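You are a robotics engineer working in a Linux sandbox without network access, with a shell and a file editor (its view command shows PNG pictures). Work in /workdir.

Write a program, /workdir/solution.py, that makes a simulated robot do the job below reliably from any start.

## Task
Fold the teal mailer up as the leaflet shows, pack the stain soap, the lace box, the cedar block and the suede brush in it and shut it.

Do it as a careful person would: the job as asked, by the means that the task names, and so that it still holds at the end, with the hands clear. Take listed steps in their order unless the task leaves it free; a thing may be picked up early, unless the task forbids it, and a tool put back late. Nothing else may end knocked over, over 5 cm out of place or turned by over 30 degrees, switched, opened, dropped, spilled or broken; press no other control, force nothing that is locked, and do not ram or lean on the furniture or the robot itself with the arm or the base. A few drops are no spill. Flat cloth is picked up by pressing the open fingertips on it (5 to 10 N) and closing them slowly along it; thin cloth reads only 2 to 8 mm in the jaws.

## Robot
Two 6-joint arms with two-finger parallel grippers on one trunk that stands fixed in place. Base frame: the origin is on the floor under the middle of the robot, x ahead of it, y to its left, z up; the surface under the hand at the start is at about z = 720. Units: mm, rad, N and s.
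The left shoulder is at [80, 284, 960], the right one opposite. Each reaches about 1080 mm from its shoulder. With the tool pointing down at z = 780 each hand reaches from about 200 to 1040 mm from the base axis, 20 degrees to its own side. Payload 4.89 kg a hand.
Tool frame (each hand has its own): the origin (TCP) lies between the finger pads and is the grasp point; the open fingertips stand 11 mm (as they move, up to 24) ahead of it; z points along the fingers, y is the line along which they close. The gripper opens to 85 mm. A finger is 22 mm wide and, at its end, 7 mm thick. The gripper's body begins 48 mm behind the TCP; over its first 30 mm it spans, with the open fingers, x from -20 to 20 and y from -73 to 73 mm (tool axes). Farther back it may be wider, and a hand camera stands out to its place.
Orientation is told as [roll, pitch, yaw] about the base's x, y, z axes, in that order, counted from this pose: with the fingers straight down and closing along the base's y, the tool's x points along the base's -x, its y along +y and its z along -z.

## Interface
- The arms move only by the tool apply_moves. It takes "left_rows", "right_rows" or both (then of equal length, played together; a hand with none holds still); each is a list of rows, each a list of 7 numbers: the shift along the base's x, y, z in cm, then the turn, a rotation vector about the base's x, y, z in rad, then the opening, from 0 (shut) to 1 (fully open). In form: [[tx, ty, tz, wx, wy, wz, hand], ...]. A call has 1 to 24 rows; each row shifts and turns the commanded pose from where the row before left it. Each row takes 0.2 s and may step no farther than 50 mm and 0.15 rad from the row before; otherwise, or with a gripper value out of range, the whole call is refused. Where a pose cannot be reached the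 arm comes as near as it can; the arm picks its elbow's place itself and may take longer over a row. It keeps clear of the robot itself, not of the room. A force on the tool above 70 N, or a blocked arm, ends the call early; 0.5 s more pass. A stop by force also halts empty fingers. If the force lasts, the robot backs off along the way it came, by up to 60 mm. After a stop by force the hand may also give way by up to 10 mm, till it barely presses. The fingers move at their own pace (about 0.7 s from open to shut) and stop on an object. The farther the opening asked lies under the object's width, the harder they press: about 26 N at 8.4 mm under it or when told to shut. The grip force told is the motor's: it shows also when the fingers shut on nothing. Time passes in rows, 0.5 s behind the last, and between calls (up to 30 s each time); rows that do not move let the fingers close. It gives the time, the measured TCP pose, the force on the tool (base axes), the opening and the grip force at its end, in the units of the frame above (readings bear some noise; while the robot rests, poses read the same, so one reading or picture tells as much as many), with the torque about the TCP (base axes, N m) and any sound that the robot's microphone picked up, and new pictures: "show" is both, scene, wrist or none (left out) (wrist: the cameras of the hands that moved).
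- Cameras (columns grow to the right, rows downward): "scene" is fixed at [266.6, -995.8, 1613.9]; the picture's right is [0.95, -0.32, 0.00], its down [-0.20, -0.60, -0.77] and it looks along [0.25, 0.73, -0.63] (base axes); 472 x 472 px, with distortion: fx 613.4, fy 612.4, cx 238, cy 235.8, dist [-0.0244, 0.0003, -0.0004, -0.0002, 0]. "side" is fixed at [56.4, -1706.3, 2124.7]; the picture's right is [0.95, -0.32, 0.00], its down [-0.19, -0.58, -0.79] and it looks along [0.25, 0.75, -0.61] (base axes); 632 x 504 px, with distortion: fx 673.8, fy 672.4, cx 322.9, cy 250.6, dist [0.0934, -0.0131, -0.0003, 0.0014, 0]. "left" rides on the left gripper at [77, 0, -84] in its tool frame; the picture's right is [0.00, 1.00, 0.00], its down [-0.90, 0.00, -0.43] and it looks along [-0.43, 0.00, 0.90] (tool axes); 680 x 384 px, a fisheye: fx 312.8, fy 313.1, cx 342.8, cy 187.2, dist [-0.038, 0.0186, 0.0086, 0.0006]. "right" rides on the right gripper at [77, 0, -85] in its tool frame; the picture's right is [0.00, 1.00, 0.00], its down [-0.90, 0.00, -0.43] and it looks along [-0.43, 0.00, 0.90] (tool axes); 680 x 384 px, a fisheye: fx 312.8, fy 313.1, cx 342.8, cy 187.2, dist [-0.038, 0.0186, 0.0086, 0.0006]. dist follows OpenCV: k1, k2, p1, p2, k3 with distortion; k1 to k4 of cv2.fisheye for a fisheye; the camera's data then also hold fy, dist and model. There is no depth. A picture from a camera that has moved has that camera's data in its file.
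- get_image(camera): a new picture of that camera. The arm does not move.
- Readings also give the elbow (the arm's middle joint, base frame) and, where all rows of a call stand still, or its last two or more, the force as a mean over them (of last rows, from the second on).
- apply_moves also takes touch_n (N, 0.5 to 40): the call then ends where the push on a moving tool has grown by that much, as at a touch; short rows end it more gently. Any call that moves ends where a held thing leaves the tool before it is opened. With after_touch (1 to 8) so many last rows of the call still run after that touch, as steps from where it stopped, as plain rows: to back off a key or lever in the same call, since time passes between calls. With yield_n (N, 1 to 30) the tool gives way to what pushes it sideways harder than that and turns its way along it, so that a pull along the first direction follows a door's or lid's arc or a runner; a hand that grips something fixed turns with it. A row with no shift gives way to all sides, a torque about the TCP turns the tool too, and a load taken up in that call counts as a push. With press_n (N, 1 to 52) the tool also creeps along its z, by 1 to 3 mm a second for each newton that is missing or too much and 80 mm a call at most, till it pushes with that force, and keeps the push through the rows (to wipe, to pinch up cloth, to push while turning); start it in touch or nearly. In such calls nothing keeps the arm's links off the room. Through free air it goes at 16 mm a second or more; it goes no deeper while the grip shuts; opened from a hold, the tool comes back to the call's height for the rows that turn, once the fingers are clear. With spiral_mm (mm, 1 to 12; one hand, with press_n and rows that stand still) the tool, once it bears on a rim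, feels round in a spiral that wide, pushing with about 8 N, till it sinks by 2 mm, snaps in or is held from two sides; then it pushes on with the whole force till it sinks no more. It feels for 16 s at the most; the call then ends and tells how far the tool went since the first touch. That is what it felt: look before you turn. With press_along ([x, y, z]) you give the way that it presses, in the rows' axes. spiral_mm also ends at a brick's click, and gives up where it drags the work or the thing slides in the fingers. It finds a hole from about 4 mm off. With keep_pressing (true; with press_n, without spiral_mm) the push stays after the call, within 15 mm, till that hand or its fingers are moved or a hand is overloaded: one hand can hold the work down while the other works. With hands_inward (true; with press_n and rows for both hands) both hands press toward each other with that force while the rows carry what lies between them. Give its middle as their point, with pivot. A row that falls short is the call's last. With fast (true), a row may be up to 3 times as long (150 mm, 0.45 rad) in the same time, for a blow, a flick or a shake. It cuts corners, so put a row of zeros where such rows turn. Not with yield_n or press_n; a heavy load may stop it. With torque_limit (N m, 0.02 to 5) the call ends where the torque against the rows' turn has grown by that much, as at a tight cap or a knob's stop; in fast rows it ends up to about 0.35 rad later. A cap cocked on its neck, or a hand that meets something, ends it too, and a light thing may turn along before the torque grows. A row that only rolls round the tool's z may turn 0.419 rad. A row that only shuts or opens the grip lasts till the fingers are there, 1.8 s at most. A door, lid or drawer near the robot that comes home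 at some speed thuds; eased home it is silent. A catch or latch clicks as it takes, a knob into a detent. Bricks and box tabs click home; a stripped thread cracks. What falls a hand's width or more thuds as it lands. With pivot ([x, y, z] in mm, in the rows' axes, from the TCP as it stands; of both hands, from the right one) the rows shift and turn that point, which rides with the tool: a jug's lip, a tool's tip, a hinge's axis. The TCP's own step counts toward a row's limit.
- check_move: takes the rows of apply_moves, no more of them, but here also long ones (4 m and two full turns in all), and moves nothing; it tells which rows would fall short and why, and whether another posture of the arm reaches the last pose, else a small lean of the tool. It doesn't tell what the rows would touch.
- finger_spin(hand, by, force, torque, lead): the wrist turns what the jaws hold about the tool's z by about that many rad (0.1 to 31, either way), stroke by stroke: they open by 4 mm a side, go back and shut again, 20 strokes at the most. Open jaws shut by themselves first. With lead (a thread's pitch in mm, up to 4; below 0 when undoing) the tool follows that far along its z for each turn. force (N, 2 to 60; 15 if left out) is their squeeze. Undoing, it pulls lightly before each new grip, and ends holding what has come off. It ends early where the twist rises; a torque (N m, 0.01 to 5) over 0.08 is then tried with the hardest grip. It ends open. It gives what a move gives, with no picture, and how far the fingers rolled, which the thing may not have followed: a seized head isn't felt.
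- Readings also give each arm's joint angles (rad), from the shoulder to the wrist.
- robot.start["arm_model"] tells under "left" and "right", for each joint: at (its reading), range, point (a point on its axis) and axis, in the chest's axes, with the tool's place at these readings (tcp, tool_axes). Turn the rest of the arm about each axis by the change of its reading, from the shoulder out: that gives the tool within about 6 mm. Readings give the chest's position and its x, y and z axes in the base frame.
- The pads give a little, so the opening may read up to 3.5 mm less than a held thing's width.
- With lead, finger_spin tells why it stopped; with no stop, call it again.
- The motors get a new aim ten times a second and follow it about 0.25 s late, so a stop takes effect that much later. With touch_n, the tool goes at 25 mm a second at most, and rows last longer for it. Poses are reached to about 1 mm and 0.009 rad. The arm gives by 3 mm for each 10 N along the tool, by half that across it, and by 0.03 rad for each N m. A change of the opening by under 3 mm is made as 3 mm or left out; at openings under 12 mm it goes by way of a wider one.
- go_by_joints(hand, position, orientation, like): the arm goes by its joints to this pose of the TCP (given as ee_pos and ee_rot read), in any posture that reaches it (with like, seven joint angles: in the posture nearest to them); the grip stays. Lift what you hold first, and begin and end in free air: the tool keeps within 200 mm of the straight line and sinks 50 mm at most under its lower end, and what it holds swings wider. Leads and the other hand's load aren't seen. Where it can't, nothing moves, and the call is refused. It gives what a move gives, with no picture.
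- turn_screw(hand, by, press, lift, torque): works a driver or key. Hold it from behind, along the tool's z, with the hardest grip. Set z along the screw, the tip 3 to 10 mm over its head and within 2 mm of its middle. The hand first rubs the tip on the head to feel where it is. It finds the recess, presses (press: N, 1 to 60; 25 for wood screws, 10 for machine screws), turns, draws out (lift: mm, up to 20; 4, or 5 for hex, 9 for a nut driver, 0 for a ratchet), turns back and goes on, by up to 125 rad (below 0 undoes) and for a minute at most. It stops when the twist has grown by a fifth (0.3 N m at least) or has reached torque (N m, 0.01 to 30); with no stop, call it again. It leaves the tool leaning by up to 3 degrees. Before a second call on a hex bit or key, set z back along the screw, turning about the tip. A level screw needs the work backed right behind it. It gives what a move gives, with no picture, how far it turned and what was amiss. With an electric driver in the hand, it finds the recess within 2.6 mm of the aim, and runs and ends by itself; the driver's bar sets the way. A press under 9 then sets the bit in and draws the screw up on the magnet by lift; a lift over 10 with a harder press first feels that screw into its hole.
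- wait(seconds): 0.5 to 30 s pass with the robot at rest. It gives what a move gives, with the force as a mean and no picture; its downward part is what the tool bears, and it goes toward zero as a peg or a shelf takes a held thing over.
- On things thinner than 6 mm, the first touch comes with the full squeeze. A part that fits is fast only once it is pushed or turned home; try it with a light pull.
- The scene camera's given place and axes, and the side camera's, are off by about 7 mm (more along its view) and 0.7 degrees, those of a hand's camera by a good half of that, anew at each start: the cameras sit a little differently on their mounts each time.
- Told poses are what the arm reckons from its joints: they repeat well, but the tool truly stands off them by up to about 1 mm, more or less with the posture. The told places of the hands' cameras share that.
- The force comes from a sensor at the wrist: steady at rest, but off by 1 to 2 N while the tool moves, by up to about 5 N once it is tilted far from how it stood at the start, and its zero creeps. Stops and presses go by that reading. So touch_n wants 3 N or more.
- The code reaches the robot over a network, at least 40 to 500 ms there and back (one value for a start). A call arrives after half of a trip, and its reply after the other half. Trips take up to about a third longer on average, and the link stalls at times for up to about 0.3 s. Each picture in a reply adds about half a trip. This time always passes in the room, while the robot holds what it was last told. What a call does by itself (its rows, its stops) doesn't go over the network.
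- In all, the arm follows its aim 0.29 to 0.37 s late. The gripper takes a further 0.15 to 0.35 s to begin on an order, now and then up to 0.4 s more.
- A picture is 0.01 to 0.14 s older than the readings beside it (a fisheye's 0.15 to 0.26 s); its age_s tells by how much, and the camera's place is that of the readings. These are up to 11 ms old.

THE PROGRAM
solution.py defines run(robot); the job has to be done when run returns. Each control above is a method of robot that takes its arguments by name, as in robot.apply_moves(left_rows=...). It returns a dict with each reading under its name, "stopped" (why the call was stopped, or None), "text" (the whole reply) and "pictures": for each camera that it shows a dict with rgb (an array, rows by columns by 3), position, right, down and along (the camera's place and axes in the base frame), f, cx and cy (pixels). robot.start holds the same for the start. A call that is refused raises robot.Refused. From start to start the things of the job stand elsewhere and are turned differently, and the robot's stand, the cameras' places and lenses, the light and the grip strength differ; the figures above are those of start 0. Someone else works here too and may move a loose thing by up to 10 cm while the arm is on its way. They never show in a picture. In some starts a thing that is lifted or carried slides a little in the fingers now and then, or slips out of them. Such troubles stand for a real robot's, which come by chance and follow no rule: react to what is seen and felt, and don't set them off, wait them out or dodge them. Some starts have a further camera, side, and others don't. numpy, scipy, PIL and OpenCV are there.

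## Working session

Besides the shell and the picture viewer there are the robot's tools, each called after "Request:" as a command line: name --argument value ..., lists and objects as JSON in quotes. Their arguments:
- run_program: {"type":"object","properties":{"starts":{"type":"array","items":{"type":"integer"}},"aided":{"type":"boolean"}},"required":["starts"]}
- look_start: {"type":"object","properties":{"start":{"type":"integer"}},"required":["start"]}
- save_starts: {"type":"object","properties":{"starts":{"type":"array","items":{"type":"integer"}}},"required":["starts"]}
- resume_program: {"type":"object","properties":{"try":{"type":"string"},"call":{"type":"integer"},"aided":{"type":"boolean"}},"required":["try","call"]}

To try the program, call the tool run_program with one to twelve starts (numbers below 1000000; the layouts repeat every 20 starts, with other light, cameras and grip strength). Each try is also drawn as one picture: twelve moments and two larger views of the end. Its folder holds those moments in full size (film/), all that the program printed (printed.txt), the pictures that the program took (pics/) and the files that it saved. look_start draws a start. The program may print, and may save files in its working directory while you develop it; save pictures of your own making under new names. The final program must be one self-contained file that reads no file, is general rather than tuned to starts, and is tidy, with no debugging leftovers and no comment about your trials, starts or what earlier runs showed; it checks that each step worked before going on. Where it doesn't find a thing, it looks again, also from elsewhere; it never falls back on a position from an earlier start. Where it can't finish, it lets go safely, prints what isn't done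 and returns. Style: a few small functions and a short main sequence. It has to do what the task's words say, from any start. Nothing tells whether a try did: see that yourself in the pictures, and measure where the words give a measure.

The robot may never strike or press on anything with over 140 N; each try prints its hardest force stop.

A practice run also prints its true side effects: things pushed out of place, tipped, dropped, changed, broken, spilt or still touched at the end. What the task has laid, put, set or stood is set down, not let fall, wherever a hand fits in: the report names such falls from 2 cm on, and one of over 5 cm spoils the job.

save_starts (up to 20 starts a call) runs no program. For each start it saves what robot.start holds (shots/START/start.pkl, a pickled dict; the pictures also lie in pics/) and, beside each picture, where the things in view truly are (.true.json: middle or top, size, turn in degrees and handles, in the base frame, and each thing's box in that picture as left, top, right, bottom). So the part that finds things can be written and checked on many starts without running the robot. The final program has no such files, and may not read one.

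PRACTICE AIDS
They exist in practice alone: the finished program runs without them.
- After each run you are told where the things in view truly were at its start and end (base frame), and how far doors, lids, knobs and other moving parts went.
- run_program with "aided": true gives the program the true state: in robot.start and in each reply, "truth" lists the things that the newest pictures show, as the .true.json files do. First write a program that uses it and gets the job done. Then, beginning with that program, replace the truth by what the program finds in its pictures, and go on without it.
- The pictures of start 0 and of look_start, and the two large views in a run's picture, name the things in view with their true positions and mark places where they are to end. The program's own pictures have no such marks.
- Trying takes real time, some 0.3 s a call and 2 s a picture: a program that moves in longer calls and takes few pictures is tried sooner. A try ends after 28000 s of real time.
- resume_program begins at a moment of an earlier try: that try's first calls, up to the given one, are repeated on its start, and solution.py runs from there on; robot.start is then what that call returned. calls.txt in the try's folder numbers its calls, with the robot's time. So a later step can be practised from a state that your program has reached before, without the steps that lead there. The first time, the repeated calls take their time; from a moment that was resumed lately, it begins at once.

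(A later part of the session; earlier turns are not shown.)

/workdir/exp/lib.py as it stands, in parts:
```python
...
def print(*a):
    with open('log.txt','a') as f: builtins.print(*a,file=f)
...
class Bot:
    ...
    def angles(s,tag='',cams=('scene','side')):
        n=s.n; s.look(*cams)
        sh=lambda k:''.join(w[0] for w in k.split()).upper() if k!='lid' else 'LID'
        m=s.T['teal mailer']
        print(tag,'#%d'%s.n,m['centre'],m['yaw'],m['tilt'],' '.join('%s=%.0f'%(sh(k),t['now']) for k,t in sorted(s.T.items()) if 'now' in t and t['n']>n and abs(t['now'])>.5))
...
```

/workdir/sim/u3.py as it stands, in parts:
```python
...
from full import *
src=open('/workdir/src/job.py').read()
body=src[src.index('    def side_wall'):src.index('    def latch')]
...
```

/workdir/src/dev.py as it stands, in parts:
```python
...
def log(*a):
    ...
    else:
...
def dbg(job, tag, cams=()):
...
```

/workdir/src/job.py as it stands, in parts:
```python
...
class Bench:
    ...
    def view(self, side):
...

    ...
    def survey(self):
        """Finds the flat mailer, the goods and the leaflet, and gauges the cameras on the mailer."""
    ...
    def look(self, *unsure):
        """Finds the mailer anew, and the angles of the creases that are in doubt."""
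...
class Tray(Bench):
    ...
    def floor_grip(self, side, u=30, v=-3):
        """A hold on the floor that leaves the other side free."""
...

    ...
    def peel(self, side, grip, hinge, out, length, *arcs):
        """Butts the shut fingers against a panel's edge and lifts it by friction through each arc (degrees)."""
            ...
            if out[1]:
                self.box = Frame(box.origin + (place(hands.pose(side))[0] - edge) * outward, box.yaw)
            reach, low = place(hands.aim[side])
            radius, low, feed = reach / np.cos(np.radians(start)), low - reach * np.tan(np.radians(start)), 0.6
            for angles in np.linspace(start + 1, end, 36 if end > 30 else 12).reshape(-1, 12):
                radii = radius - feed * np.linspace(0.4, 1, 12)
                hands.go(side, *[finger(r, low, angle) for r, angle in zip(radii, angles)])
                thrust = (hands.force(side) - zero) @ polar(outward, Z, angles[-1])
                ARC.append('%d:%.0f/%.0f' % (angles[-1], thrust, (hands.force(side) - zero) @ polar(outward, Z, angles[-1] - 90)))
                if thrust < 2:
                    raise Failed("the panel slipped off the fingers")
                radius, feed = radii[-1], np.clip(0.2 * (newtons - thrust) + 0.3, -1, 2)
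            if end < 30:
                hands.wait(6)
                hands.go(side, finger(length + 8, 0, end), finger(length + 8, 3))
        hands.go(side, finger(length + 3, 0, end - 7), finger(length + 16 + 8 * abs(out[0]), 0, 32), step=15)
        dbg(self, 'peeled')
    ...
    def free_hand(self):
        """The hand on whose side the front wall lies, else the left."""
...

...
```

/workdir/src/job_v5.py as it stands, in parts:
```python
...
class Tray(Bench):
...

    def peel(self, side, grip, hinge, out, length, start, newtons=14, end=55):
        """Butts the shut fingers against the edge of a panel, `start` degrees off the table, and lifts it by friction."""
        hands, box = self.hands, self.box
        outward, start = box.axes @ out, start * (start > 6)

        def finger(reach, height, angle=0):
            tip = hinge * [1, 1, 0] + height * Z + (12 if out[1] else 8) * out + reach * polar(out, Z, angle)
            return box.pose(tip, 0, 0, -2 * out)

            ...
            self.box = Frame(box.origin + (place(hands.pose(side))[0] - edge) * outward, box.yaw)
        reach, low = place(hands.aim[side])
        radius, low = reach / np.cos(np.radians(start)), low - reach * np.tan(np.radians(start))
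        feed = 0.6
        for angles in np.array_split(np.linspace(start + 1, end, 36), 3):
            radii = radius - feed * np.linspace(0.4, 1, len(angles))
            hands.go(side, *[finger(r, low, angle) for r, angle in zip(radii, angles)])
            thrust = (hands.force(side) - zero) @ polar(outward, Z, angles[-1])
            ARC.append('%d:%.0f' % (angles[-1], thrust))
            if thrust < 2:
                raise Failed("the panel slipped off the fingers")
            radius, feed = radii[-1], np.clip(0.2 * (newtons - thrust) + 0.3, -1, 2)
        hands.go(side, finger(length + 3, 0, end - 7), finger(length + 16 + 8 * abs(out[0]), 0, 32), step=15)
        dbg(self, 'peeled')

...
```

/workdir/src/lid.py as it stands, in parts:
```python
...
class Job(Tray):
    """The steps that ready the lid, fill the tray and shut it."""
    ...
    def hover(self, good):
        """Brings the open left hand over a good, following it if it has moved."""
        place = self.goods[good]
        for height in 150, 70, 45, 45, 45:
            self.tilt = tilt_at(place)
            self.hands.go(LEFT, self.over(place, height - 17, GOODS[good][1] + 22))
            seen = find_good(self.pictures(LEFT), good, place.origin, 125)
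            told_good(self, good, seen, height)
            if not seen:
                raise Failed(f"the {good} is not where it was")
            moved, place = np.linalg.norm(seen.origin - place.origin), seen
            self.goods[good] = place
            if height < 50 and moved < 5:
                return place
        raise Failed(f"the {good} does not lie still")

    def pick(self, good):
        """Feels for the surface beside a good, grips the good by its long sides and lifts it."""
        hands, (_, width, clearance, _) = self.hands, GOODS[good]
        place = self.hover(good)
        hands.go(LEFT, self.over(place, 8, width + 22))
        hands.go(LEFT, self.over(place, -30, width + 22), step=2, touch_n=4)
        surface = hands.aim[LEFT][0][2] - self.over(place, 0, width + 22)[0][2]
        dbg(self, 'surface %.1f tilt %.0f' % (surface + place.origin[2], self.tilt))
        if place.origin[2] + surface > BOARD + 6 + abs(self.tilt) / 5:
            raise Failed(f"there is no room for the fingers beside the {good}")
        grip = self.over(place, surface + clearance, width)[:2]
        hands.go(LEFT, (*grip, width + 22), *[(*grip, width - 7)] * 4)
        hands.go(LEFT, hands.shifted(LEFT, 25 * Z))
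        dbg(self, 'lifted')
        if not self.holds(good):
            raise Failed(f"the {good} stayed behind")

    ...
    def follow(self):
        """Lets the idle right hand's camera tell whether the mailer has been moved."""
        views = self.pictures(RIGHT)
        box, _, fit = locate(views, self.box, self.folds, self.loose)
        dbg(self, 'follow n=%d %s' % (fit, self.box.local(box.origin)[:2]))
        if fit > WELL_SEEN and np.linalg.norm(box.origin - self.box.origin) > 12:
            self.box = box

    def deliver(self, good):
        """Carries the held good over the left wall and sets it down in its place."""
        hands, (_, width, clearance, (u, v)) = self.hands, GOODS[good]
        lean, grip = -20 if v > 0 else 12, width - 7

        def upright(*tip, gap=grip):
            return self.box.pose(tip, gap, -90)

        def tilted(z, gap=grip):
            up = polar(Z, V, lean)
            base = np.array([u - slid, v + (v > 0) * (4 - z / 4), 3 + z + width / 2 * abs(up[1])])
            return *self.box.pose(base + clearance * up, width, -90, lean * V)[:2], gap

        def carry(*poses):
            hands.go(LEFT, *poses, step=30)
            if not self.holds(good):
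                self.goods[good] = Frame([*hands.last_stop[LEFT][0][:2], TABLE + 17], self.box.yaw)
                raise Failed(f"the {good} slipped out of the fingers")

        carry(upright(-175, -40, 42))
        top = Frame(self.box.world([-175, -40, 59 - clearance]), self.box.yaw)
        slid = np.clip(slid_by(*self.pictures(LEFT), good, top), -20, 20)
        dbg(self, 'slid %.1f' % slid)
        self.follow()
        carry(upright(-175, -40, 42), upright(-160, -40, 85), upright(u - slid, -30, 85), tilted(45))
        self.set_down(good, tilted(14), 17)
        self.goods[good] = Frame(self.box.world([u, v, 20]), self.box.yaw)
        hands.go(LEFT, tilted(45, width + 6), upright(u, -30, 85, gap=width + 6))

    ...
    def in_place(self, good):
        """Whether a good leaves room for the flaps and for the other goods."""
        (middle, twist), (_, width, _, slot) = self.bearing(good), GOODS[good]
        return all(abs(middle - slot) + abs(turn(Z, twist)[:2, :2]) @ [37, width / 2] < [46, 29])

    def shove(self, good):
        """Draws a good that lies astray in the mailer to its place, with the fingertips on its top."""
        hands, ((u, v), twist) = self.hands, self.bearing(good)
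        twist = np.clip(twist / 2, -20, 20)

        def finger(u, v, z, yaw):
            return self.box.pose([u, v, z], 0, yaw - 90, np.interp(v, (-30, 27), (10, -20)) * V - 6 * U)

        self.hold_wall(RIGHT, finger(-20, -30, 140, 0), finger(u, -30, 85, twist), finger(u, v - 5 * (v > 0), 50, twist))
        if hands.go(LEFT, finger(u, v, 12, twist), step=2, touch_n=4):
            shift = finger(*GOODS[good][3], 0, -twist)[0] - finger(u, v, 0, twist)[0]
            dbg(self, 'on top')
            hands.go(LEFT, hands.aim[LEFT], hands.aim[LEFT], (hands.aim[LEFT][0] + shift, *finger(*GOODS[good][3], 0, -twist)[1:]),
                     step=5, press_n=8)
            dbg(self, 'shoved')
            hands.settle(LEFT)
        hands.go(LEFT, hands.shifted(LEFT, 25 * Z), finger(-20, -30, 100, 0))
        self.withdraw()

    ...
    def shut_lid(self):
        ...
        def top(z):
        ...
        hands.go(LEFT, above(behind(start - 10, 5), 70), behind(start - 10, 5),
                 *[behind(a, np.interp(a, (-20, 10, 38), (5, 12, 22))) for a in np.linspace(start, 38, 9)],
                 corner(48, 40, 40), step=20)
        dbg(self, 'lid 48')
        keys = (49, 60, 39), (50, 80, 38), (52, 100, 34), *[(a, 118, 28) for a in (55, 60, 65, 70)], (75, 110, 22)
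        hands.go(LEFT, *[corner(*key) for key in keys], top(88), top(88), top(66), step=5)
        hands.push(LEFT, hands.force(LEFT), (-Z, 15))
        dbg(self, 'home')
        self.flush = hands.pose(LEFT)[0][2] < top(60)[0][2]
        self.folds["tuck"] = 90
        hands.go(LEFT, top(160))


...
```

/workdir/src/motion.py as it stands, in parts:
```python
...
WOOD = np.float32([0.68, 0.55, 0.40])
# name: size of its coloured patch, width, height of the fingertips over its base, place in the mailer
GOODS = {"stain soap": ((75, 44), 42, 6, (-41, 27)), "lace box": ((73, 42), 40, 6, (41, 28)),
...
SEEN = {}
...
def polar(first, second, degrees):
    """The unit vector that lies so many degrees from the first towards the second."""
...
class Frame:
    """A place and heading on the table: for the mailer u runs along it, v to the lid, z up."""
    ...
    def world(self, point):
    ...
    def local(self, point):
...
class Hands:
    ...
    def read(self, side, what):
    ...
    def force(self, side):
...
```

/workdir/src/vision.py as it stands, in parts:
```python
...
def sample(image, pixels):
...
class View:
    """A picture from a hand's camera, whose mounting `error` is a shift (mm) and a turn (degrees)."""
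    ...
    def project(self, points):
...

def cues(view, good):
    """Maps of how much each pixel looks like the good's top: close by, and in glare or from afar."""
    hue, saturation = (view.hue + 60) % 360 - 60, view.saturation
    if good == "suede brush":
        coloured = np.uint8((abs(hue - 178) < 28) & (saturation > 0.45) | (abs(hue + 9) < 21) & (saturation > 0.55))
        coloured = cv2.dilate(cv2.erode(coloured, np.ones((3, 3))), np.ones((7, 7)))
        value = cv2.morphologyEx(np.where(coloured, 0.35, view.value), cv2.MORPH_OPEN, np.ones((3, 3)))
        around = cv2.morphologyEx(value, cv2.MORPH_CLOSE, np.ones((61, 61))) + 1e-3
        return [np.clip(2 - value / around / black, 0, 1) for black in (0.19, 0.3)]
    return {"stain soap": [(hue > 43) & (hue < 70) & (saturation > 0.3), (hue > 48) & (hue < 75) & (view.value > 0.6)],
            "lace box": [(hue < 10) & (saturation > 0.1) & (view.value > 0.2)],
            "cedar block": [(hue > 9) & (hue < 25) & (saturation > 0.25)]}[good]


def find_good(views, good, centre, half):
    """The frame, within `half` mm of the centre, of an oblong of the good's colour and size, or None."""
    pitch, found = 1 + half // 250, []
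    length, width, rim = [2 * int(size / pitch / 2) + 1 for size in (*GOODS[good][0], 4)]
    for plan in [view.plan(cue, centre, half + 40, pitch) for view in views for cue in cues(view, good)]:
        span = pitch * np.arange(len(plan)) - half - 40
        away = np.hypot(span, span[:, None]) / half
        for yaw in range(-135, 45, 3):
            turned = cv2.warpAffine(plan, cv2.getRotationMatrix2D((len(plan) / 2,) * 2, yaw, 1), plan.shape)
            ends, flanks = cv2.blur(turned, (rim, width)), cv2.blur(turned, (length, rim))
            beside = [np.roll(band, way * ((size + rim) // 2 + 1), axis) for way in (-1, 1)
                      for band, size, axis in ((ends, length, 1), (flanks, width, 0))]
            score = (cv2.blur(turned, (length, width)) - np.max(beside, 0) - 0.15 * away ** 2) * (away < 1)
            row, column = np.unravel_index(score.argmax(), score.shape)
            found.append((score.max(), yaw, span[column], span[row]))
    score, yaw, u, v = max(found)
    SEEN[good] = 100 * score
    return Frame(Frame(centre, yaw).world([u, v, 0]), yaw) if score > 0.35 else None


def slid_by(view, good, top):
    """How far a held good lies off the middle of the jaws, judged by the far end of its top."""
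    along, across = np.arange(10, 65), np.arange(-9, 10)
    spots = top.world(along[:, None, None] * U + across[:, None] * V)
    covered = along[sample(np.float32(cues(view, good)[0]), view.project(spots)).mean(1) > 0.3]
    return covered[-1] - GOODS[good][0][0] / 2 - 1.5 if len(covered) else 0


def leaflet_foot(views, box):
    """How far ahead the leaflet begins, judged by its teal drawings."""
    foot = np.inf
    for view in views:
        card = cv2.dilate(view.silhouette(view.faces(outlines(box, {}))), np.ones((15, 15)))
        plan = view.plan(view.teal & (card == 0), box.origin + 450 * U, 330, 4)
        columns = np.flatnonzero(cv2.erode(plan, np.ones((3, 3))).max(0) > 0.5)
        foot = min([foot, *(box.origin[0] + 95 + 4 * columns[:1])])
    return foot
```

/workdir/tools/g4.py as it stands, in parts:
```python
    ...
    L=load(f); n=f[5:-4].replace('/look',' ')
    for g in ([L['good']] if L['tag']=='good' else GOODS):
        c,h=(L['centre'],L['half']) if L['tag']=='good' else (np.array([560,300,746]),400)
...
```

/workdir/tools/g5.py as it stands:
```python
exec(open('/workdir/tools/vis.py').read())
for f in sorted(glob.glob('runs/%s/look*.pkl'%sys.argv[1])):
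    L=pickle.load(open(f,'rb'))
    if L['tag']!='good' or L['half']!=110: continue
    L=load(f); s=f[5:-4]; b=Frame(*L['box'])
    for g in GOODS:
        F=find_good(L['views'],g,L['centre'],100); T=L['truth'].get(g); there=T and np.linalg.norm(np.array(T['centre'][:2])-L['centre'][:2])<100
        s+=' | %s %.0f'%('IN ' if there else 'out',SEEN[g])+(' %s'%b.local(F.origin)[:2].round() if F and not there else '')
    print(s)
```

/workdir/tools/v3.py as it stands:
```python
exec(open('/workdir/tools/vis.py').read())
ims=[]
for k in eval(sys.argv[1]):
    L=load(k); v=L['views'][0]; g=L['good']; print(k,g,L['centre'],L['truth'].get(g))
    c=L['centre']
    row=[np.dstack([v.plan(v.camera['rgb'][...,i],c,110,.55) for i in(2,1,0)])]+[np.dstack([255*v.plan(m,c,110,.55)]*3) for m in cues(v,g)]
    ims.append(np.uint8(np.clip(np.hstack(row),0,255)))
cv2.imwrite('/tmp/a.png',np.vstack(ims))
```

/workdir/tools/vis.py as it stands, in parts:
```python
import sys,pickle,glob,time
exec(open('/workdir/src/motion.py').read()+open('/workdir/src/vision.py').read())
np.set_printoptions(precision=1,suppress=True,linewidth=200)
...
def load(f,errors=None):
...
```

View /workdir/runs/045_start9/film.png

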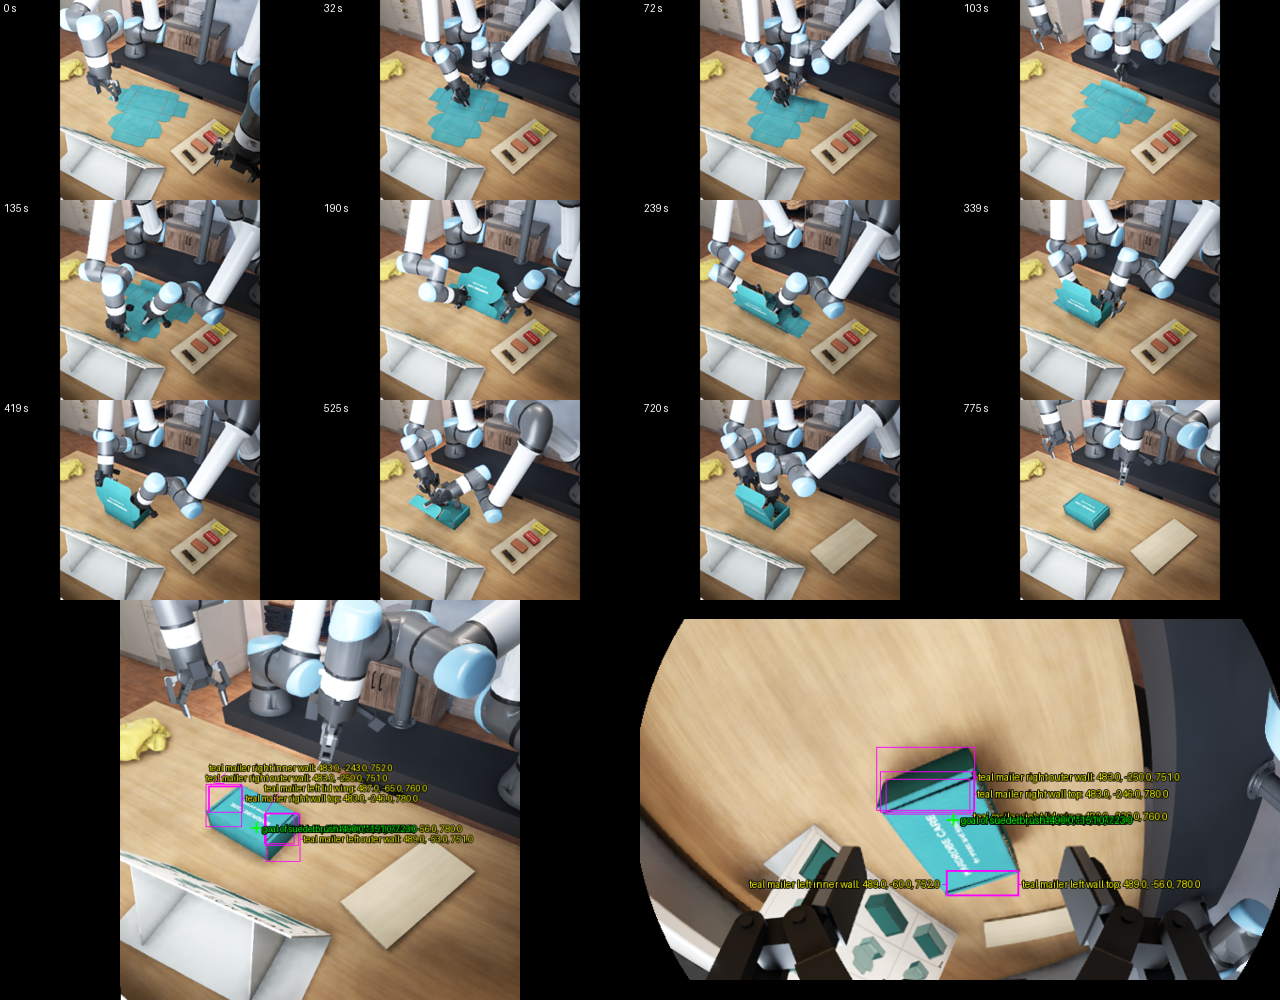

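```bash
cd /workdir && for s in 9 11; do G='suede|slid|down|on top|shoved|lifted|follow' W=120 ./lg 045 $s | tail -14; done; grep -h 'slid' runs/04[45]*/log.txt | awk '{printf "%s ", $2; if (NR%4==0) print "|"}' | tr '\n' ' '
```

```text
 follow n=196 [-0.2 -0.7] t=667 |l [-175 -40 42] F[1 0 -1] g40 |r [333 -94 260] F[0 -1 0] g85 
 down 1 t=675 |l [41 -26 18] F[0 0 1] g40 |r [333 -94 260] F[0 -1 0] g85 
 suede#29 h=150 sc 79 at [-383 45] -19 err [-1.1 0.1] 0 z737
 suede#30 h=70 sc 81 at [-383 45] -16 err [-1.1 0.1] 3 z737
 suede#31 h=45 sc 79 at [-383 45] -19 err [-1.1 0.1] 0 z737
 lifted t=700 |l [-383 45 35] F[0 0 0] g30 |r [333 -95 260] F[0 -1 0] g85 
 slid -5.5 t=704 |l [-175 -41 43] F[0 0 0] g30 |r [333 -95 260] F[0 -1 0] g85 
 follow n=200 [-0.2 -0.5] t=705 |l [-175 -41 43] F[0 0 0] g30 |r [333 -95 260] F[1 0 0] g85 
 down 1 t=712 |l [-35 -25 16] F[0 0 1] g30 |r [333 -94 260] F[1 -1 0] g85 
 suede#32 h=0 sc 36 at [-25 -27] 8 err [-2 -11] 9 z731
 on top t=730 |l [-25 -26 21] F[0 0 1] g0 |r [103 -26 59] F[1 -6 38] g39 
 shoved t=732 |l [-39 -24 21] F[5 -2 10] g0 |r [103 -27 59] F[1 -5 38] g39 
 suede#33 h=0 sc 41 at [-48 -22] -4 err [-1.3 -1.1] 1 z731
The mailer is folded, packed and shut.
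 follow n=153 [-2.4 -0 ] t=704 |l [-175 -40 42] F[-1 -1 -1] g40 |r [335 -92 260] F[-1 0 0] g85 
 down 1 t=711 |l [42 -25 18] F[0 0 0] g40 |r [335 -92 260] F[-1 0 0] g85 
 suede#28 h=150 sc 84 at [-460 -138] -15 err [-3.9 0.5] 1 z737
 suede#29 h=70 sc 82 at [-459 -137] -15 err [-3.3 -0.8] 1 z737
 suede#30 h=45 sc 75 at [-459 -136] -18 err [-2 -0.2] -2 z737
 lifted t=734 |l [-459 -136 36] F[0 0 -1] g30 |r [335 -92 260] F[-1 -1 0] g85 
 slid -6.5 t=738 |l [-175 -40 42] F[0 0 -1] g30 |r [335 -92 260] F[0 0 0] g85 
 follow n=167 [-2.1 0.2] t=740 |l [-175 -40 42] F[0 0 -1] g30 |r [335 -92 260] F[0 0 0] g85 
 down 1 t=746 |l [-34 -24 16] F[0 0 0] g30 |r [335 -92 260] F[-1 0 0] g85 
 suede#31 h=0 sc 40 at [-23 -27] 6 err [-3.4 -11.1] 7 z731
 on top t=764 |l [-23 -27 21] F[0 1 0] g0 |r [102 -26 58] F[-1 -4 37] g38 
 shoved t=766 |l [-38 -24 21] F[4 1 10] g0 |r [102 -26 58] F[0 -3 36] g38 
 suede#32 h=0 sc 51 at [-47 -21] -6 err [-1.7 -2.3] -1 z731
The mailer is folded, packed and shut.
-1.0 -5.0 0.5 -10.5 | -1.0 0.0 -6.5 -2.0 | 1.0 -1.5 -7.5 -1.0 | 1.0 0.5 -3.5 -2.0 | 1.0 -0.5 -4.5 1.0 | 0.0 -1.5 -6.5 -2.0 | 2.0 2.5 -7.5 1.0 | 0.0 -0.5 -5.5 
```

```bash
cd /workdir && python3 tools/v3.py "[('045_start9',32),('045_start11',31)]" >/dev/null; grep -h 'suede.*h=0 sc' runs/04[45]*/log.txt | cut -c1-80
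```

```text
  suede#32 h=0 sc 79 at [-406  251] -20 err [0.3 0.4] -1 z737
  suede#36 h=0 sc 43 at [-38 -26] 1 err [-0.1  3.4] 2 z731
  suede#32 h=0 sc 76 at [-544 -203] -55 err [-0.5  1.1] 0 z737
  suede#36 h=0 sc 72 at [-544 -203] -55 err [-0.5  1.1] 0 z737
  suede#40 h=0 sc 72 at [-543 -203] -58 err [-0.1  0.3] -3 z737
  suede#44 h=0 sc 73 at [-544 -203] -55 err [-0.6  1.2] 0 z737
  suede#48 h=0 sc 72 at [-544 -203] -55 err [-0.6  1.2] 0 z737
  suede#52 h=0 sc 76 at [-544 -203] -55 err [-0.6  1.2] 0 z737
  suede#29 h=0 sc 52 at [-38 -25] 1 err [-1.6  1.9] 0 z731
  suede#31 h=0 sc 53 at [-36 -24] -1 err [-1.2 -2.1] 0 z731
  suede#36 h=0 sc 48 at [-35 -25] -2 err [-0.6 -1.4] 0 z731
  suede#31 h=0 sc 40 at [-23 -27] 6 err [ -3.4 -11.1] 7 z731
  suede#32 h=0 sc 51 at [-47 -21] -6 err [-1.7 -2.3] -1 z731
  suede#40 h=0 sc 52 at [-37 -24] -1 err [-1.2  3.1] -1 z731
  suede#32 h=0 sc 36 at [-25 -27] 8 err [ -2. -11.] 9 z731
  suede#33 h=0 sc 41 at [-48 -22] -4 err [-1.3 -1.1] 1 z731
```

View /tmp/a.png

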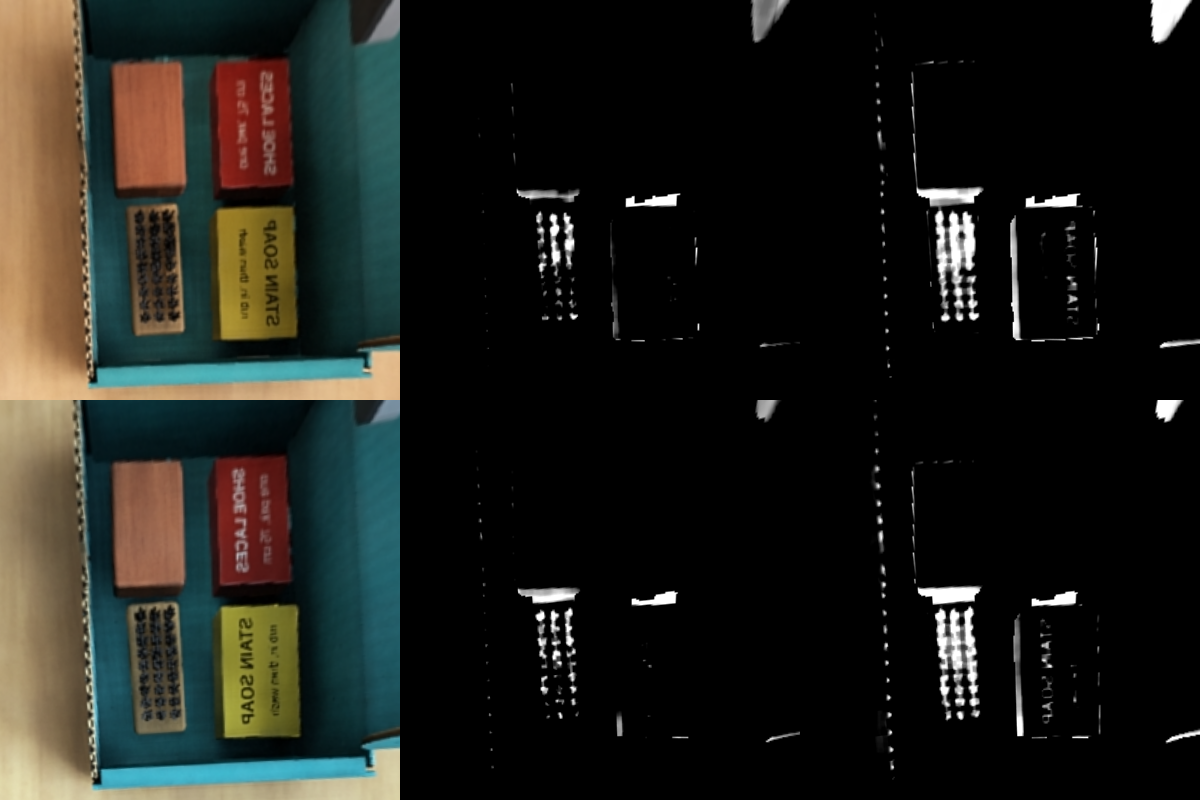

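```bash
cd /workdir && python3 - <<'E'
s=open('src/vision.py').read()
a=s.index("def cues"); b=s.index("def slid_by")
s=s[:a]+'''def cues(view, good):
    """Maps of the pixels that look like the good, each with the size of its patch: near by, in glare, from afar."""
    hue, saturation = (view.hue + 60) % 360 - 60, view.saturation
    if good == "stain soap":
        return [((hue > 43) & (hue < 70) & (saturation > 0.3), 75, 44), ((hue > 48) & (hue < 75) & (view.value > 0.6), 75, 44)]
    if good == "lace box":
        return [((hue < 10) & (saturation > 0.1) & (view.value > 0.2), 73, 42)]
    if good == "cedar block":
        return [((hue > 9) & (hue < 25) & (saturation > 0.25), 72, 42)]
    # The brush is known by bristles darker than all around, and on the mailer's floor by its wood.
    coloured = np.uint8((abs(hue - 178) < 28) & (saturation > 0.45) | (abs(hue + 9) < 21) & (saturation > 0.55))
    coloured = cv2.dilate(cv2.erode(coloured, np.ones((3, 3))), np.ones((7, 7)))
    value = cv2.morphologyEx(np.where(coloured, 0.35, view.value), cv2.MORPH_OPEN, np.ones((3, 3)))
    shade = value / (cv2.morphologyEx(value, cv2.MORPH_CLOSE, np.ones((61, 61))) + 1e-3)
    wood = cv2.morphologyEx(np.uint8((hue > 25) & (hue < 43) & (saturation > 0.15)), cv2.MORPH_CLOSE, np.ones((9, 9)))
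    return [(np.clip(2 - shade / black, 0, 1), 62, 22) for black in (0.19, 0.3)] + [(wood, 71, 28)]


def find_good(views, good, centre, half):
    """The frame, within `half` mm of the centre, of an oblong of the good's colour and size, or None."""
    pitch, found = 1 + half // 250, []
    for view, cue, *size in [(view, *cue) for view in views for cue in cues(view, good)]:
        length, width, rim = [2 * int(mm / pitch / 2) + 1 for mm in (*size, 4)]
        plan = view.plan(cue, centre, half + 40, pitch)
        span = pitch * np.arange(len(plan)) - half - 40
        away = np.hypot(span, span[:, None]) / half
        for yaw in range(-135, 45, 3):
            turned = cv2.warpAffine(plan, cv2.getRotationMatrix2D((len(plan) / 2,) * 2, yaw, 1), plan.shape)
            ends, flanks = cv2.blur(turned, (rim, width)), cv2.blur(turned, (length, rim))
            beside = [np.roll(band, way * ((extent + rim) // 2 + 1), axis) for way in (-1, 1)
                      for band, extent, axis in ((ends, length, 1), (flanks, width, 0))]
            score = (cv2.blur(turned, (length, width)) - np.max(beside, 0) - 0.15 * away ** 2) * (away < 1)
            row, column = np.unravel_index(score.argmax(), score.shape)
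            found.append((score.max(), yaw, span[column], span[row]))
    score, yaw, u, v = max(found)
    SEEN[good] = 100 * score
    return Frame(Frame(centre, yaw).world([u, v, 0]), yaw) if score > 0.35 else None


'''+s[b:]
s=s.replace("np.float32(cues(view, good)[0])","np.float32(cues(view, good)[0][0])")
open('src/vision.py','w').write(s)
E
sed -i 's/for m in cues(v,g)/for m,*_ in cues(v,g)/' tools/v3.py
sed -i "s/    for g in (\[L\['good'\]\] if L\['tag'\]=='good' else GOODS):/    for g in ([L['good']] if L['tag']=='good' else GOODS):\n        if len(sys.argv)>2 and sys.argv[2] not in g: continue/" tools/g4.py
sed -i "s/L\['half'\]!=110/L['half'] not in(100,110)/" tools/g5.py
python3 tools/g4.py '0[34]*' brush 2>&1 | grep -v '044_start2.*absent'; python3 tools/g5.py '04*' | awk '{printf "%s %s, ", $(NF-1),$NF}'
python3 - <<'E'
import glob,re
for f in sorted(glob.glob('/workdir/runs/04[45]*/log.txt')):
    L=open(f).read().split('\n'); o=[]
    for i,l in enumerate(L):
        if l.startswith('  slid'):
            for m in L[i:i+8]:
                k=re.match(r'  (\w+) ?#\d+ h=0 sc \d+ at \[ *(-?\d+) +(-?\d+)\] \S+ err \[ *(\S+) +(\S+) *\]',m)
                if k: o.append('%s slid %s u %.0f'%(k[1][:2],l.split()[1],float(k[2])+float(k[5]))); break
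    print(f[14:25],*o,sep=' | ')
E
```

```text
039_start16 000 suede brush 400 there 61 [-22.1  11.1  -3. ] 0.9s
039_start7 043 suede brush 125 absent 13 None 0.2s
039_start7 044 suede brush 125 absent 17 None 0.2s
039_start7 048 suede brush 125 absent 7 None 0.2s
039_start7 049 suede brush 125 absent 9 None 0.2s
039_start7 053 suede brush 125 absent 11 None 0.2s
040_start16 000 suede brush 400 there 62 [-22.1  11.1  -3. ] 0.8s
040_start36 000 suede brush 400 there 71 [-18.1   9.1  -3. ] 0.8s
041_start16 000 suede brush 400 there 61 [-22.1  11.1  -3. ] 0.8s
044_start16 000 suede brush 400 there 62 [-22.1  11.1  -3. ] 0.8s
044_start16 030 suede brush 100 absent 9 None 0.2s
044_start16 031 suede brush 100 absent 11 None 0.2s
045_start10 036 suede brush 100 there 51 [ -2.6   1.2 -15. ] 0.2s
('suede brush', 100) 9 score [53.2 81.2] mean [-0.7  1.9 -1. ] max [3.5 2.9 6. ]
('suede brush', 110) 8 score [71.8 76.6] mean [ 4.4  0.9 -0.1] max [6.9 1.8 6. ]
('suede brush', 125) 56 score [56.1 80.5] mean [-0.3  0.5 -0.4] max [3.6 4.  4. ]
('suede brush', 160) 7 score [72.1 73.1] mean [-0.  -1.  -0.6] max [0.5 1.3 3. ]
('suede brush', 400) 29 score [66.  80.7] mean [ 2.2  3.7 -1. ] max [ 9.6 10.   7. ]
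out 15, IN 81, out 4, out 3, out 10, out 9, out 11, IN 82, out 6, out 8, out 8, out 13, out 10, out 13, out 7, out 10, out 7, out 6, out 7, out 11, out 4, out 8, out 5, out 28, out 26, out 23, IN 60, out 6, out 7, out 9, IN 53, out 4, out 9, out 8, IN 51, out 4, out 5, out 9, IN 70, IN 88, out 5, out 7, out 7, out 9, out 7, out 11, IN 86, out 1, out 9, out 11, IN 60, IN 89, 044_start16 | st slid -1.0 u -42 | la slid -5.0 u 44 | ce slid 0.5 u 42 | su slid -10.5 u -35
044_start2/ | st slid -1.0 u -43 | la slid 0.0 u 41 | ce slid -6.5 u 49
044_start6/ | st slid -2.0 u -41 | la slid 1.0 u 41 | ce slid -1.5 u 43 | su slid -7.5 u -36
044_start7/ | st slid -1.0 u -43 | la slid 1.0 u 40 | ce slid 0.5 u 42 | su slid -3.5 u -38
045_start10 | st slid -2.0 u -42 | la slid 1.0 u 42 | ce slid -0.5 u 44 | su slid -4.5 u -36
045_start11 | st slid 1.0 u -42 | la slid 0.0 u 41 | ce slid -1.5 u 43 | su slid -6.5 u -34
045_start2/ | st slid -2.0 u -42 | la slid 2.0 u 40 | ce slid 2.5 u 15 | su slid -7.5 u -34
045_start9/ | st slid 1.0 u -42 | la slid 0.0 u 40 | ce slid -0.5 u 43 | su slid -5.5 u -36
```

```bash
cd /workdir && python3 tools/v3.py "[('045_start10',36),('045_start11',31),('045_start2',40)]" >/dev/null; python3 - <<'E'
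import cv2
im=cv2.imread('/tmp/a.png'); cv2.imwrite('/tmp/a.png',cv2.resize(im,None,fx=.7,fy=.7,interpolation=cv2.INTER_AREA))
E
ls runs/045_start10/pics | head -4; head -c 600 runs/045_start10/pics/$(ls runs/045_start10/pics | grep json | head -1)
```

```text
000_left.json
000_left.png
000_right.json
000_right.png
{"position": [363.4, 494.6, 1077.7], "right": [0.0002, 1.0, 0.0011], "down": [0.9023, -0.0006, 0.431], "along": [0.431, 0.001, -0.9023], "f": 312.8, "cx": 342.8, "cy": 187.2, "fy": 313.1, "dist": [-0.038, 0.0186, 0.0086, 0.0006], "model": "fisheye", "age_s": 0.221}
```

View /tmp/a.png

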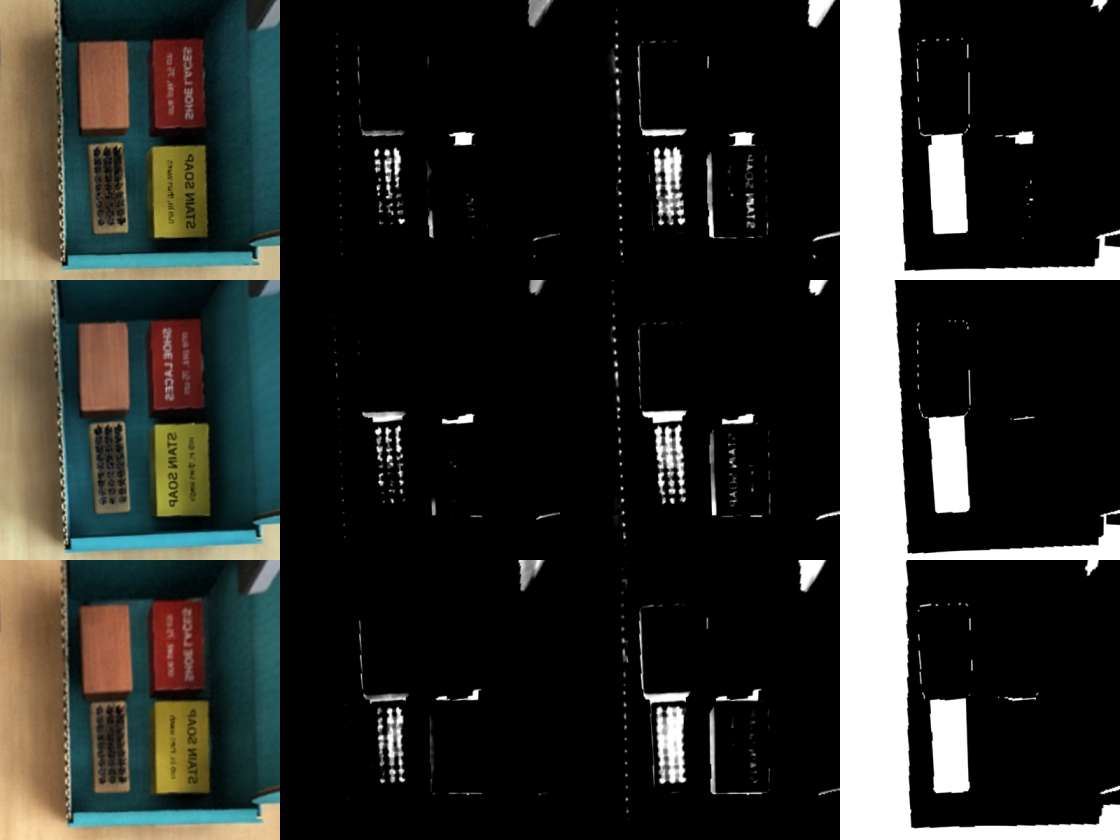

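```bash
cd /workdir && python3 - <<'E'
s=open('src/vision.py').read()
s=s.replace("np.uint8((hue > 25) & (hue < 43) & (saturation > 0.15))","np.uint8((hue > 25) & (hue < 43) & (saturation > 0.2) & (view.value > 0.16))")
s=s.replace("(wood, 71, 28)","(wood, 73, 28)")
a=s.index("def slid_by"); b=s.index("def leaflet_foot")
s=s[:a]+'''def slid_by(view, good, top):
    """How far a held good lies off the middle of the jaws. Both its ends must agree, as shade can hide either."""
    (cue, length, _), along = cues(view, good)[0], np.arange(-65, 65)
    spots = top.world(along[:, None, None] * U + np.arange(-9, 10)[:, None] * V)
    covered = along[sample(np.float32(cue), view.project(spots)).mean(1) > 0.3]
    SEEN['ends'] = covered[[0, -1]] if len(covered) else None
    return np.median([0, covered[0] + 44, covered[-1] - length / 2 - 1.5]) if len(covered) else 0


'''+s[b:]
open('src/vision.py','w').write(s)
s=open('src/motion.py').read()
a=s.index("# name: size of its"); b=s.index("WELL_SEEN")
s=s[:a]+'''# name: width, height of the fingertips over its base, place in the mailer
GOODS = {"stain soap": (42, 6, (-40, 27)), "lace box": (40, 6, (40, 28)),
         "cedar block": (40, 6, (40, -26)), "suede brush": (30, 2, (-40, -24))}
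'''+s[b:]
open('src/motion.py','w').write(s)
s=open('src/lid.py').read()
s=s.replace("GOODS[good][1]","GOODS[good][0]").replace("GOODS[good][3]","GOODS[good][2]")
s=s.replace("(_, width, clearance, _)","(width, clearance, _)").replace("(_, width, clearance, (u, v))","(width, clearance, (u, v))").replace("(_, width, _, slot)","(width, _, slot)")
open('src/lid.py','w').write(s)
E
python3 tools/g4.py '04[3-5]*' brush 2>&1 | grep -v 'absent'
cat > tools/s1.py <<'E'
exec(open('/workdir/tools/vis.py').read())
import json,re,os
for d in sorted(glob.glob('runs/'+sys.argv[1])):
    L=open(d+'/log.txt').read().split('\n'); o=[]
    calls=[l.split() for l in open(d+'/calls.txt')]
    pics=sorted(glob.glob(d+'/pics/*_left.json')); P=[(p,json.load(open(p))) for p in pics]
    for i,l in enumerate(L):
        k=re.match(r'  (\w+) ?#(\d+) h=45',l)
        if k: last=int(k[2])
        if l.startswith('  slid'):
            K=load(d+'/look%03d.pkl'%last); g=K['good']; cam=K['views'][0].camera
            j=max(j for j,(p,c) in enumerate(P) if np.linalg.norm(np.array(c['position'])-cam['position'])<.2)
            p,c=P[j+1]; c={k:np.array(v) if isinstance(v,list) else v for k,v in c.items()}; c['rgb']=cv2.imread(p[:-4]+'png')[...,::-1].copy()
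            b=Frame(*K['box']); v=View(c,K['errors'][-1])
            o.append('%s was %s now %.1f %s'%(g[:2],l.split()[1],slid_by(v,g,Frame(b.world([-175,-40,59-GOODS[g][1]]),b.yaw)),SEEN['ends']))
    print(d[5:],*o,sep=' | ')
E
python3 tools/s1.py '04[45]*'
```

```text
044_start16 000 suede brush 400 there 62 [-22.1  11.1  -3. ] 0.7s
('suede brush', 100) 10 score [67.2 87.6] mean [0.2 2.  0.3] max [1.2 2.6 2. ]
('suede brush', 125) 40 score [56.1 79.1] mean [-0.4  0.3 -0.4] max [3.6 4.  4. ]
('suede brush', 160) 7 score [72.1 73.1] mean [-0.  -1.  -0.6] max [0.5 1.3 3. ]
('suede brush', 400) 7 score [78.5 81.1] mean [ 2.4  1.9 -2. ] max [9.6 5.2 7. ]
044_start16 | st was -1.0 now 0.0 [-35  38] | la was -5.0 now 0.0 [-41  33] | ce was 0.5 now 0.5 [-37  38] | su was -10.5 now 0.0 [-8 22]
044_start2 | st was -1.0 now 0.0 [-39  38] | la was 0.0 now 0.0 [-38  38] | ce was -6.5 now 0.0 [-38  31]
044_start6 | st was -2.0 now 0.0 [-36  37] | la was 1.0 now 1.0 [-36  39] | ce was -1.5 now 0.0 [-36  36] | su was -7.5 now 0.0 [-11  25]
044_start7 | st was -1.0 now 0.0 [-35  38] | la was 1.0 now 1.0 [-37  39] | ce was 0.5 now 0.5 [-36  38] | su was -3.5 now 0.0 [-8 29]
045_start10 | st was -2.0 now 0.0 [-36  37] | la was 1.0 now 1.0 [-36  39] | ce was -0.5 now 0.0 [-36  37] | su was -4.5 now 0.0 [-15  28]
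045_start11 | st was 1.0 now 1.0 [-34  40] | la was 0.0 now 0.0 [-38  38] | ce was -1.5 now 0.0 [-38  36] | su was -6.5 now 0.0 [-5 26]
045_start2 | st was -2.0 now 0.0 [-39  37] | la was 2.0 now 2.0 [-37  40] | ce was 2.5 now 2.5 [-36  40] | su was -7.5 now 0.0 [-31  25]
045_start9 | st was 1.0 now 1.0 [-34  40] | la was 0.0 now 0.0 [-38  38] | ce was -0.5 now 0.0 [-37  37] | su was -5.5 now 0.0 [-30  27]
```

```bash
cd /workdir && cp src/job_v5.py src/job.py && python3 - <<'E'
s=open('src/job.py').read()
s=s.replace("start, newtons=14, end=55)","start, newtons=21, end=55)")
s=s.replace("ARC.append('%d:%.0f' % (angles[-1], thrust))","ARC.append('%d:%.0f/%.0f' % (angles[-1], thrust, (hands.force(side) - zero) @ polar(outward, Z, angles[-1] - 90)))")
open('src/job.py','w').write(s)
s=open('src/lid.py').read()
s=s.replace("< [46, 29])","< [44, 29])").replace("< top(60)[0][2]","< top(58)[0][2]")
open('src/lid.py','w').write(s)
E
cat > exp/p3.py <<'E'
def run(robot):
    job = Job(robot); job.survey(); side = job.free_hand()
    for _ in range(2):
        try:
            job.peel(side, job.floor_grip(-side, -10, 38), np.array([side * 21, -61.5, 1.5]), -V, 57.5, job.folds["front"]); break
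        except Failed as e:
            dbg(job, 'FAILED ' + str(e)); job.look('front')
E
./mk p3; cat > tools/g6.py <<'E'
exec(open('/workdir/tools/vis.py').read())
R={}
for f in sorted(glob.glob('runs/%s/look*.pkl'%sys.argv[1])):
    L=pickle.load(open(f,'rb'))
    if L['tag']!='good' or L['half'] not in(100,110): continue
    L=load(f); b=Frame(*L['box']); g=L['good']; T=L['truth'].get(g); F=find_good(L['views'],g,L['centre'],100)
    if F and T and L['tbox']: R.setdefault(g,[]).append([*(b.local(F.origin)-L['tbox'].local(T['centre']))[:2],*L['tbox'].local(T['centre'])[:2]])
for g,a in R.items(): a=np.array(a); print(g,len(a),'err mean',a[:,:2].mean(0),'sd',a[:,:2].std(0),'true median',np.median(a[:,2:],0))
E
python3 tools/g6.py '04[45]*'
```

```text
stain soap 8 err mean [ 1.6 -1.2] sd [0.6 0.5] true median [-42.5  26.4]
lace box 8 err mean [ 0.1 -2. ] sd [0.8 0.5] true median [41.1 27.6]
cedar block 9 err mean [0.1 1. ] sd [1.  1.8] true median [ 42.5 -27.3]
suede brush 9 err mean [ 0.6 -0.7] sd [0.5 1.1] true median [-37.1 -24.9]
```

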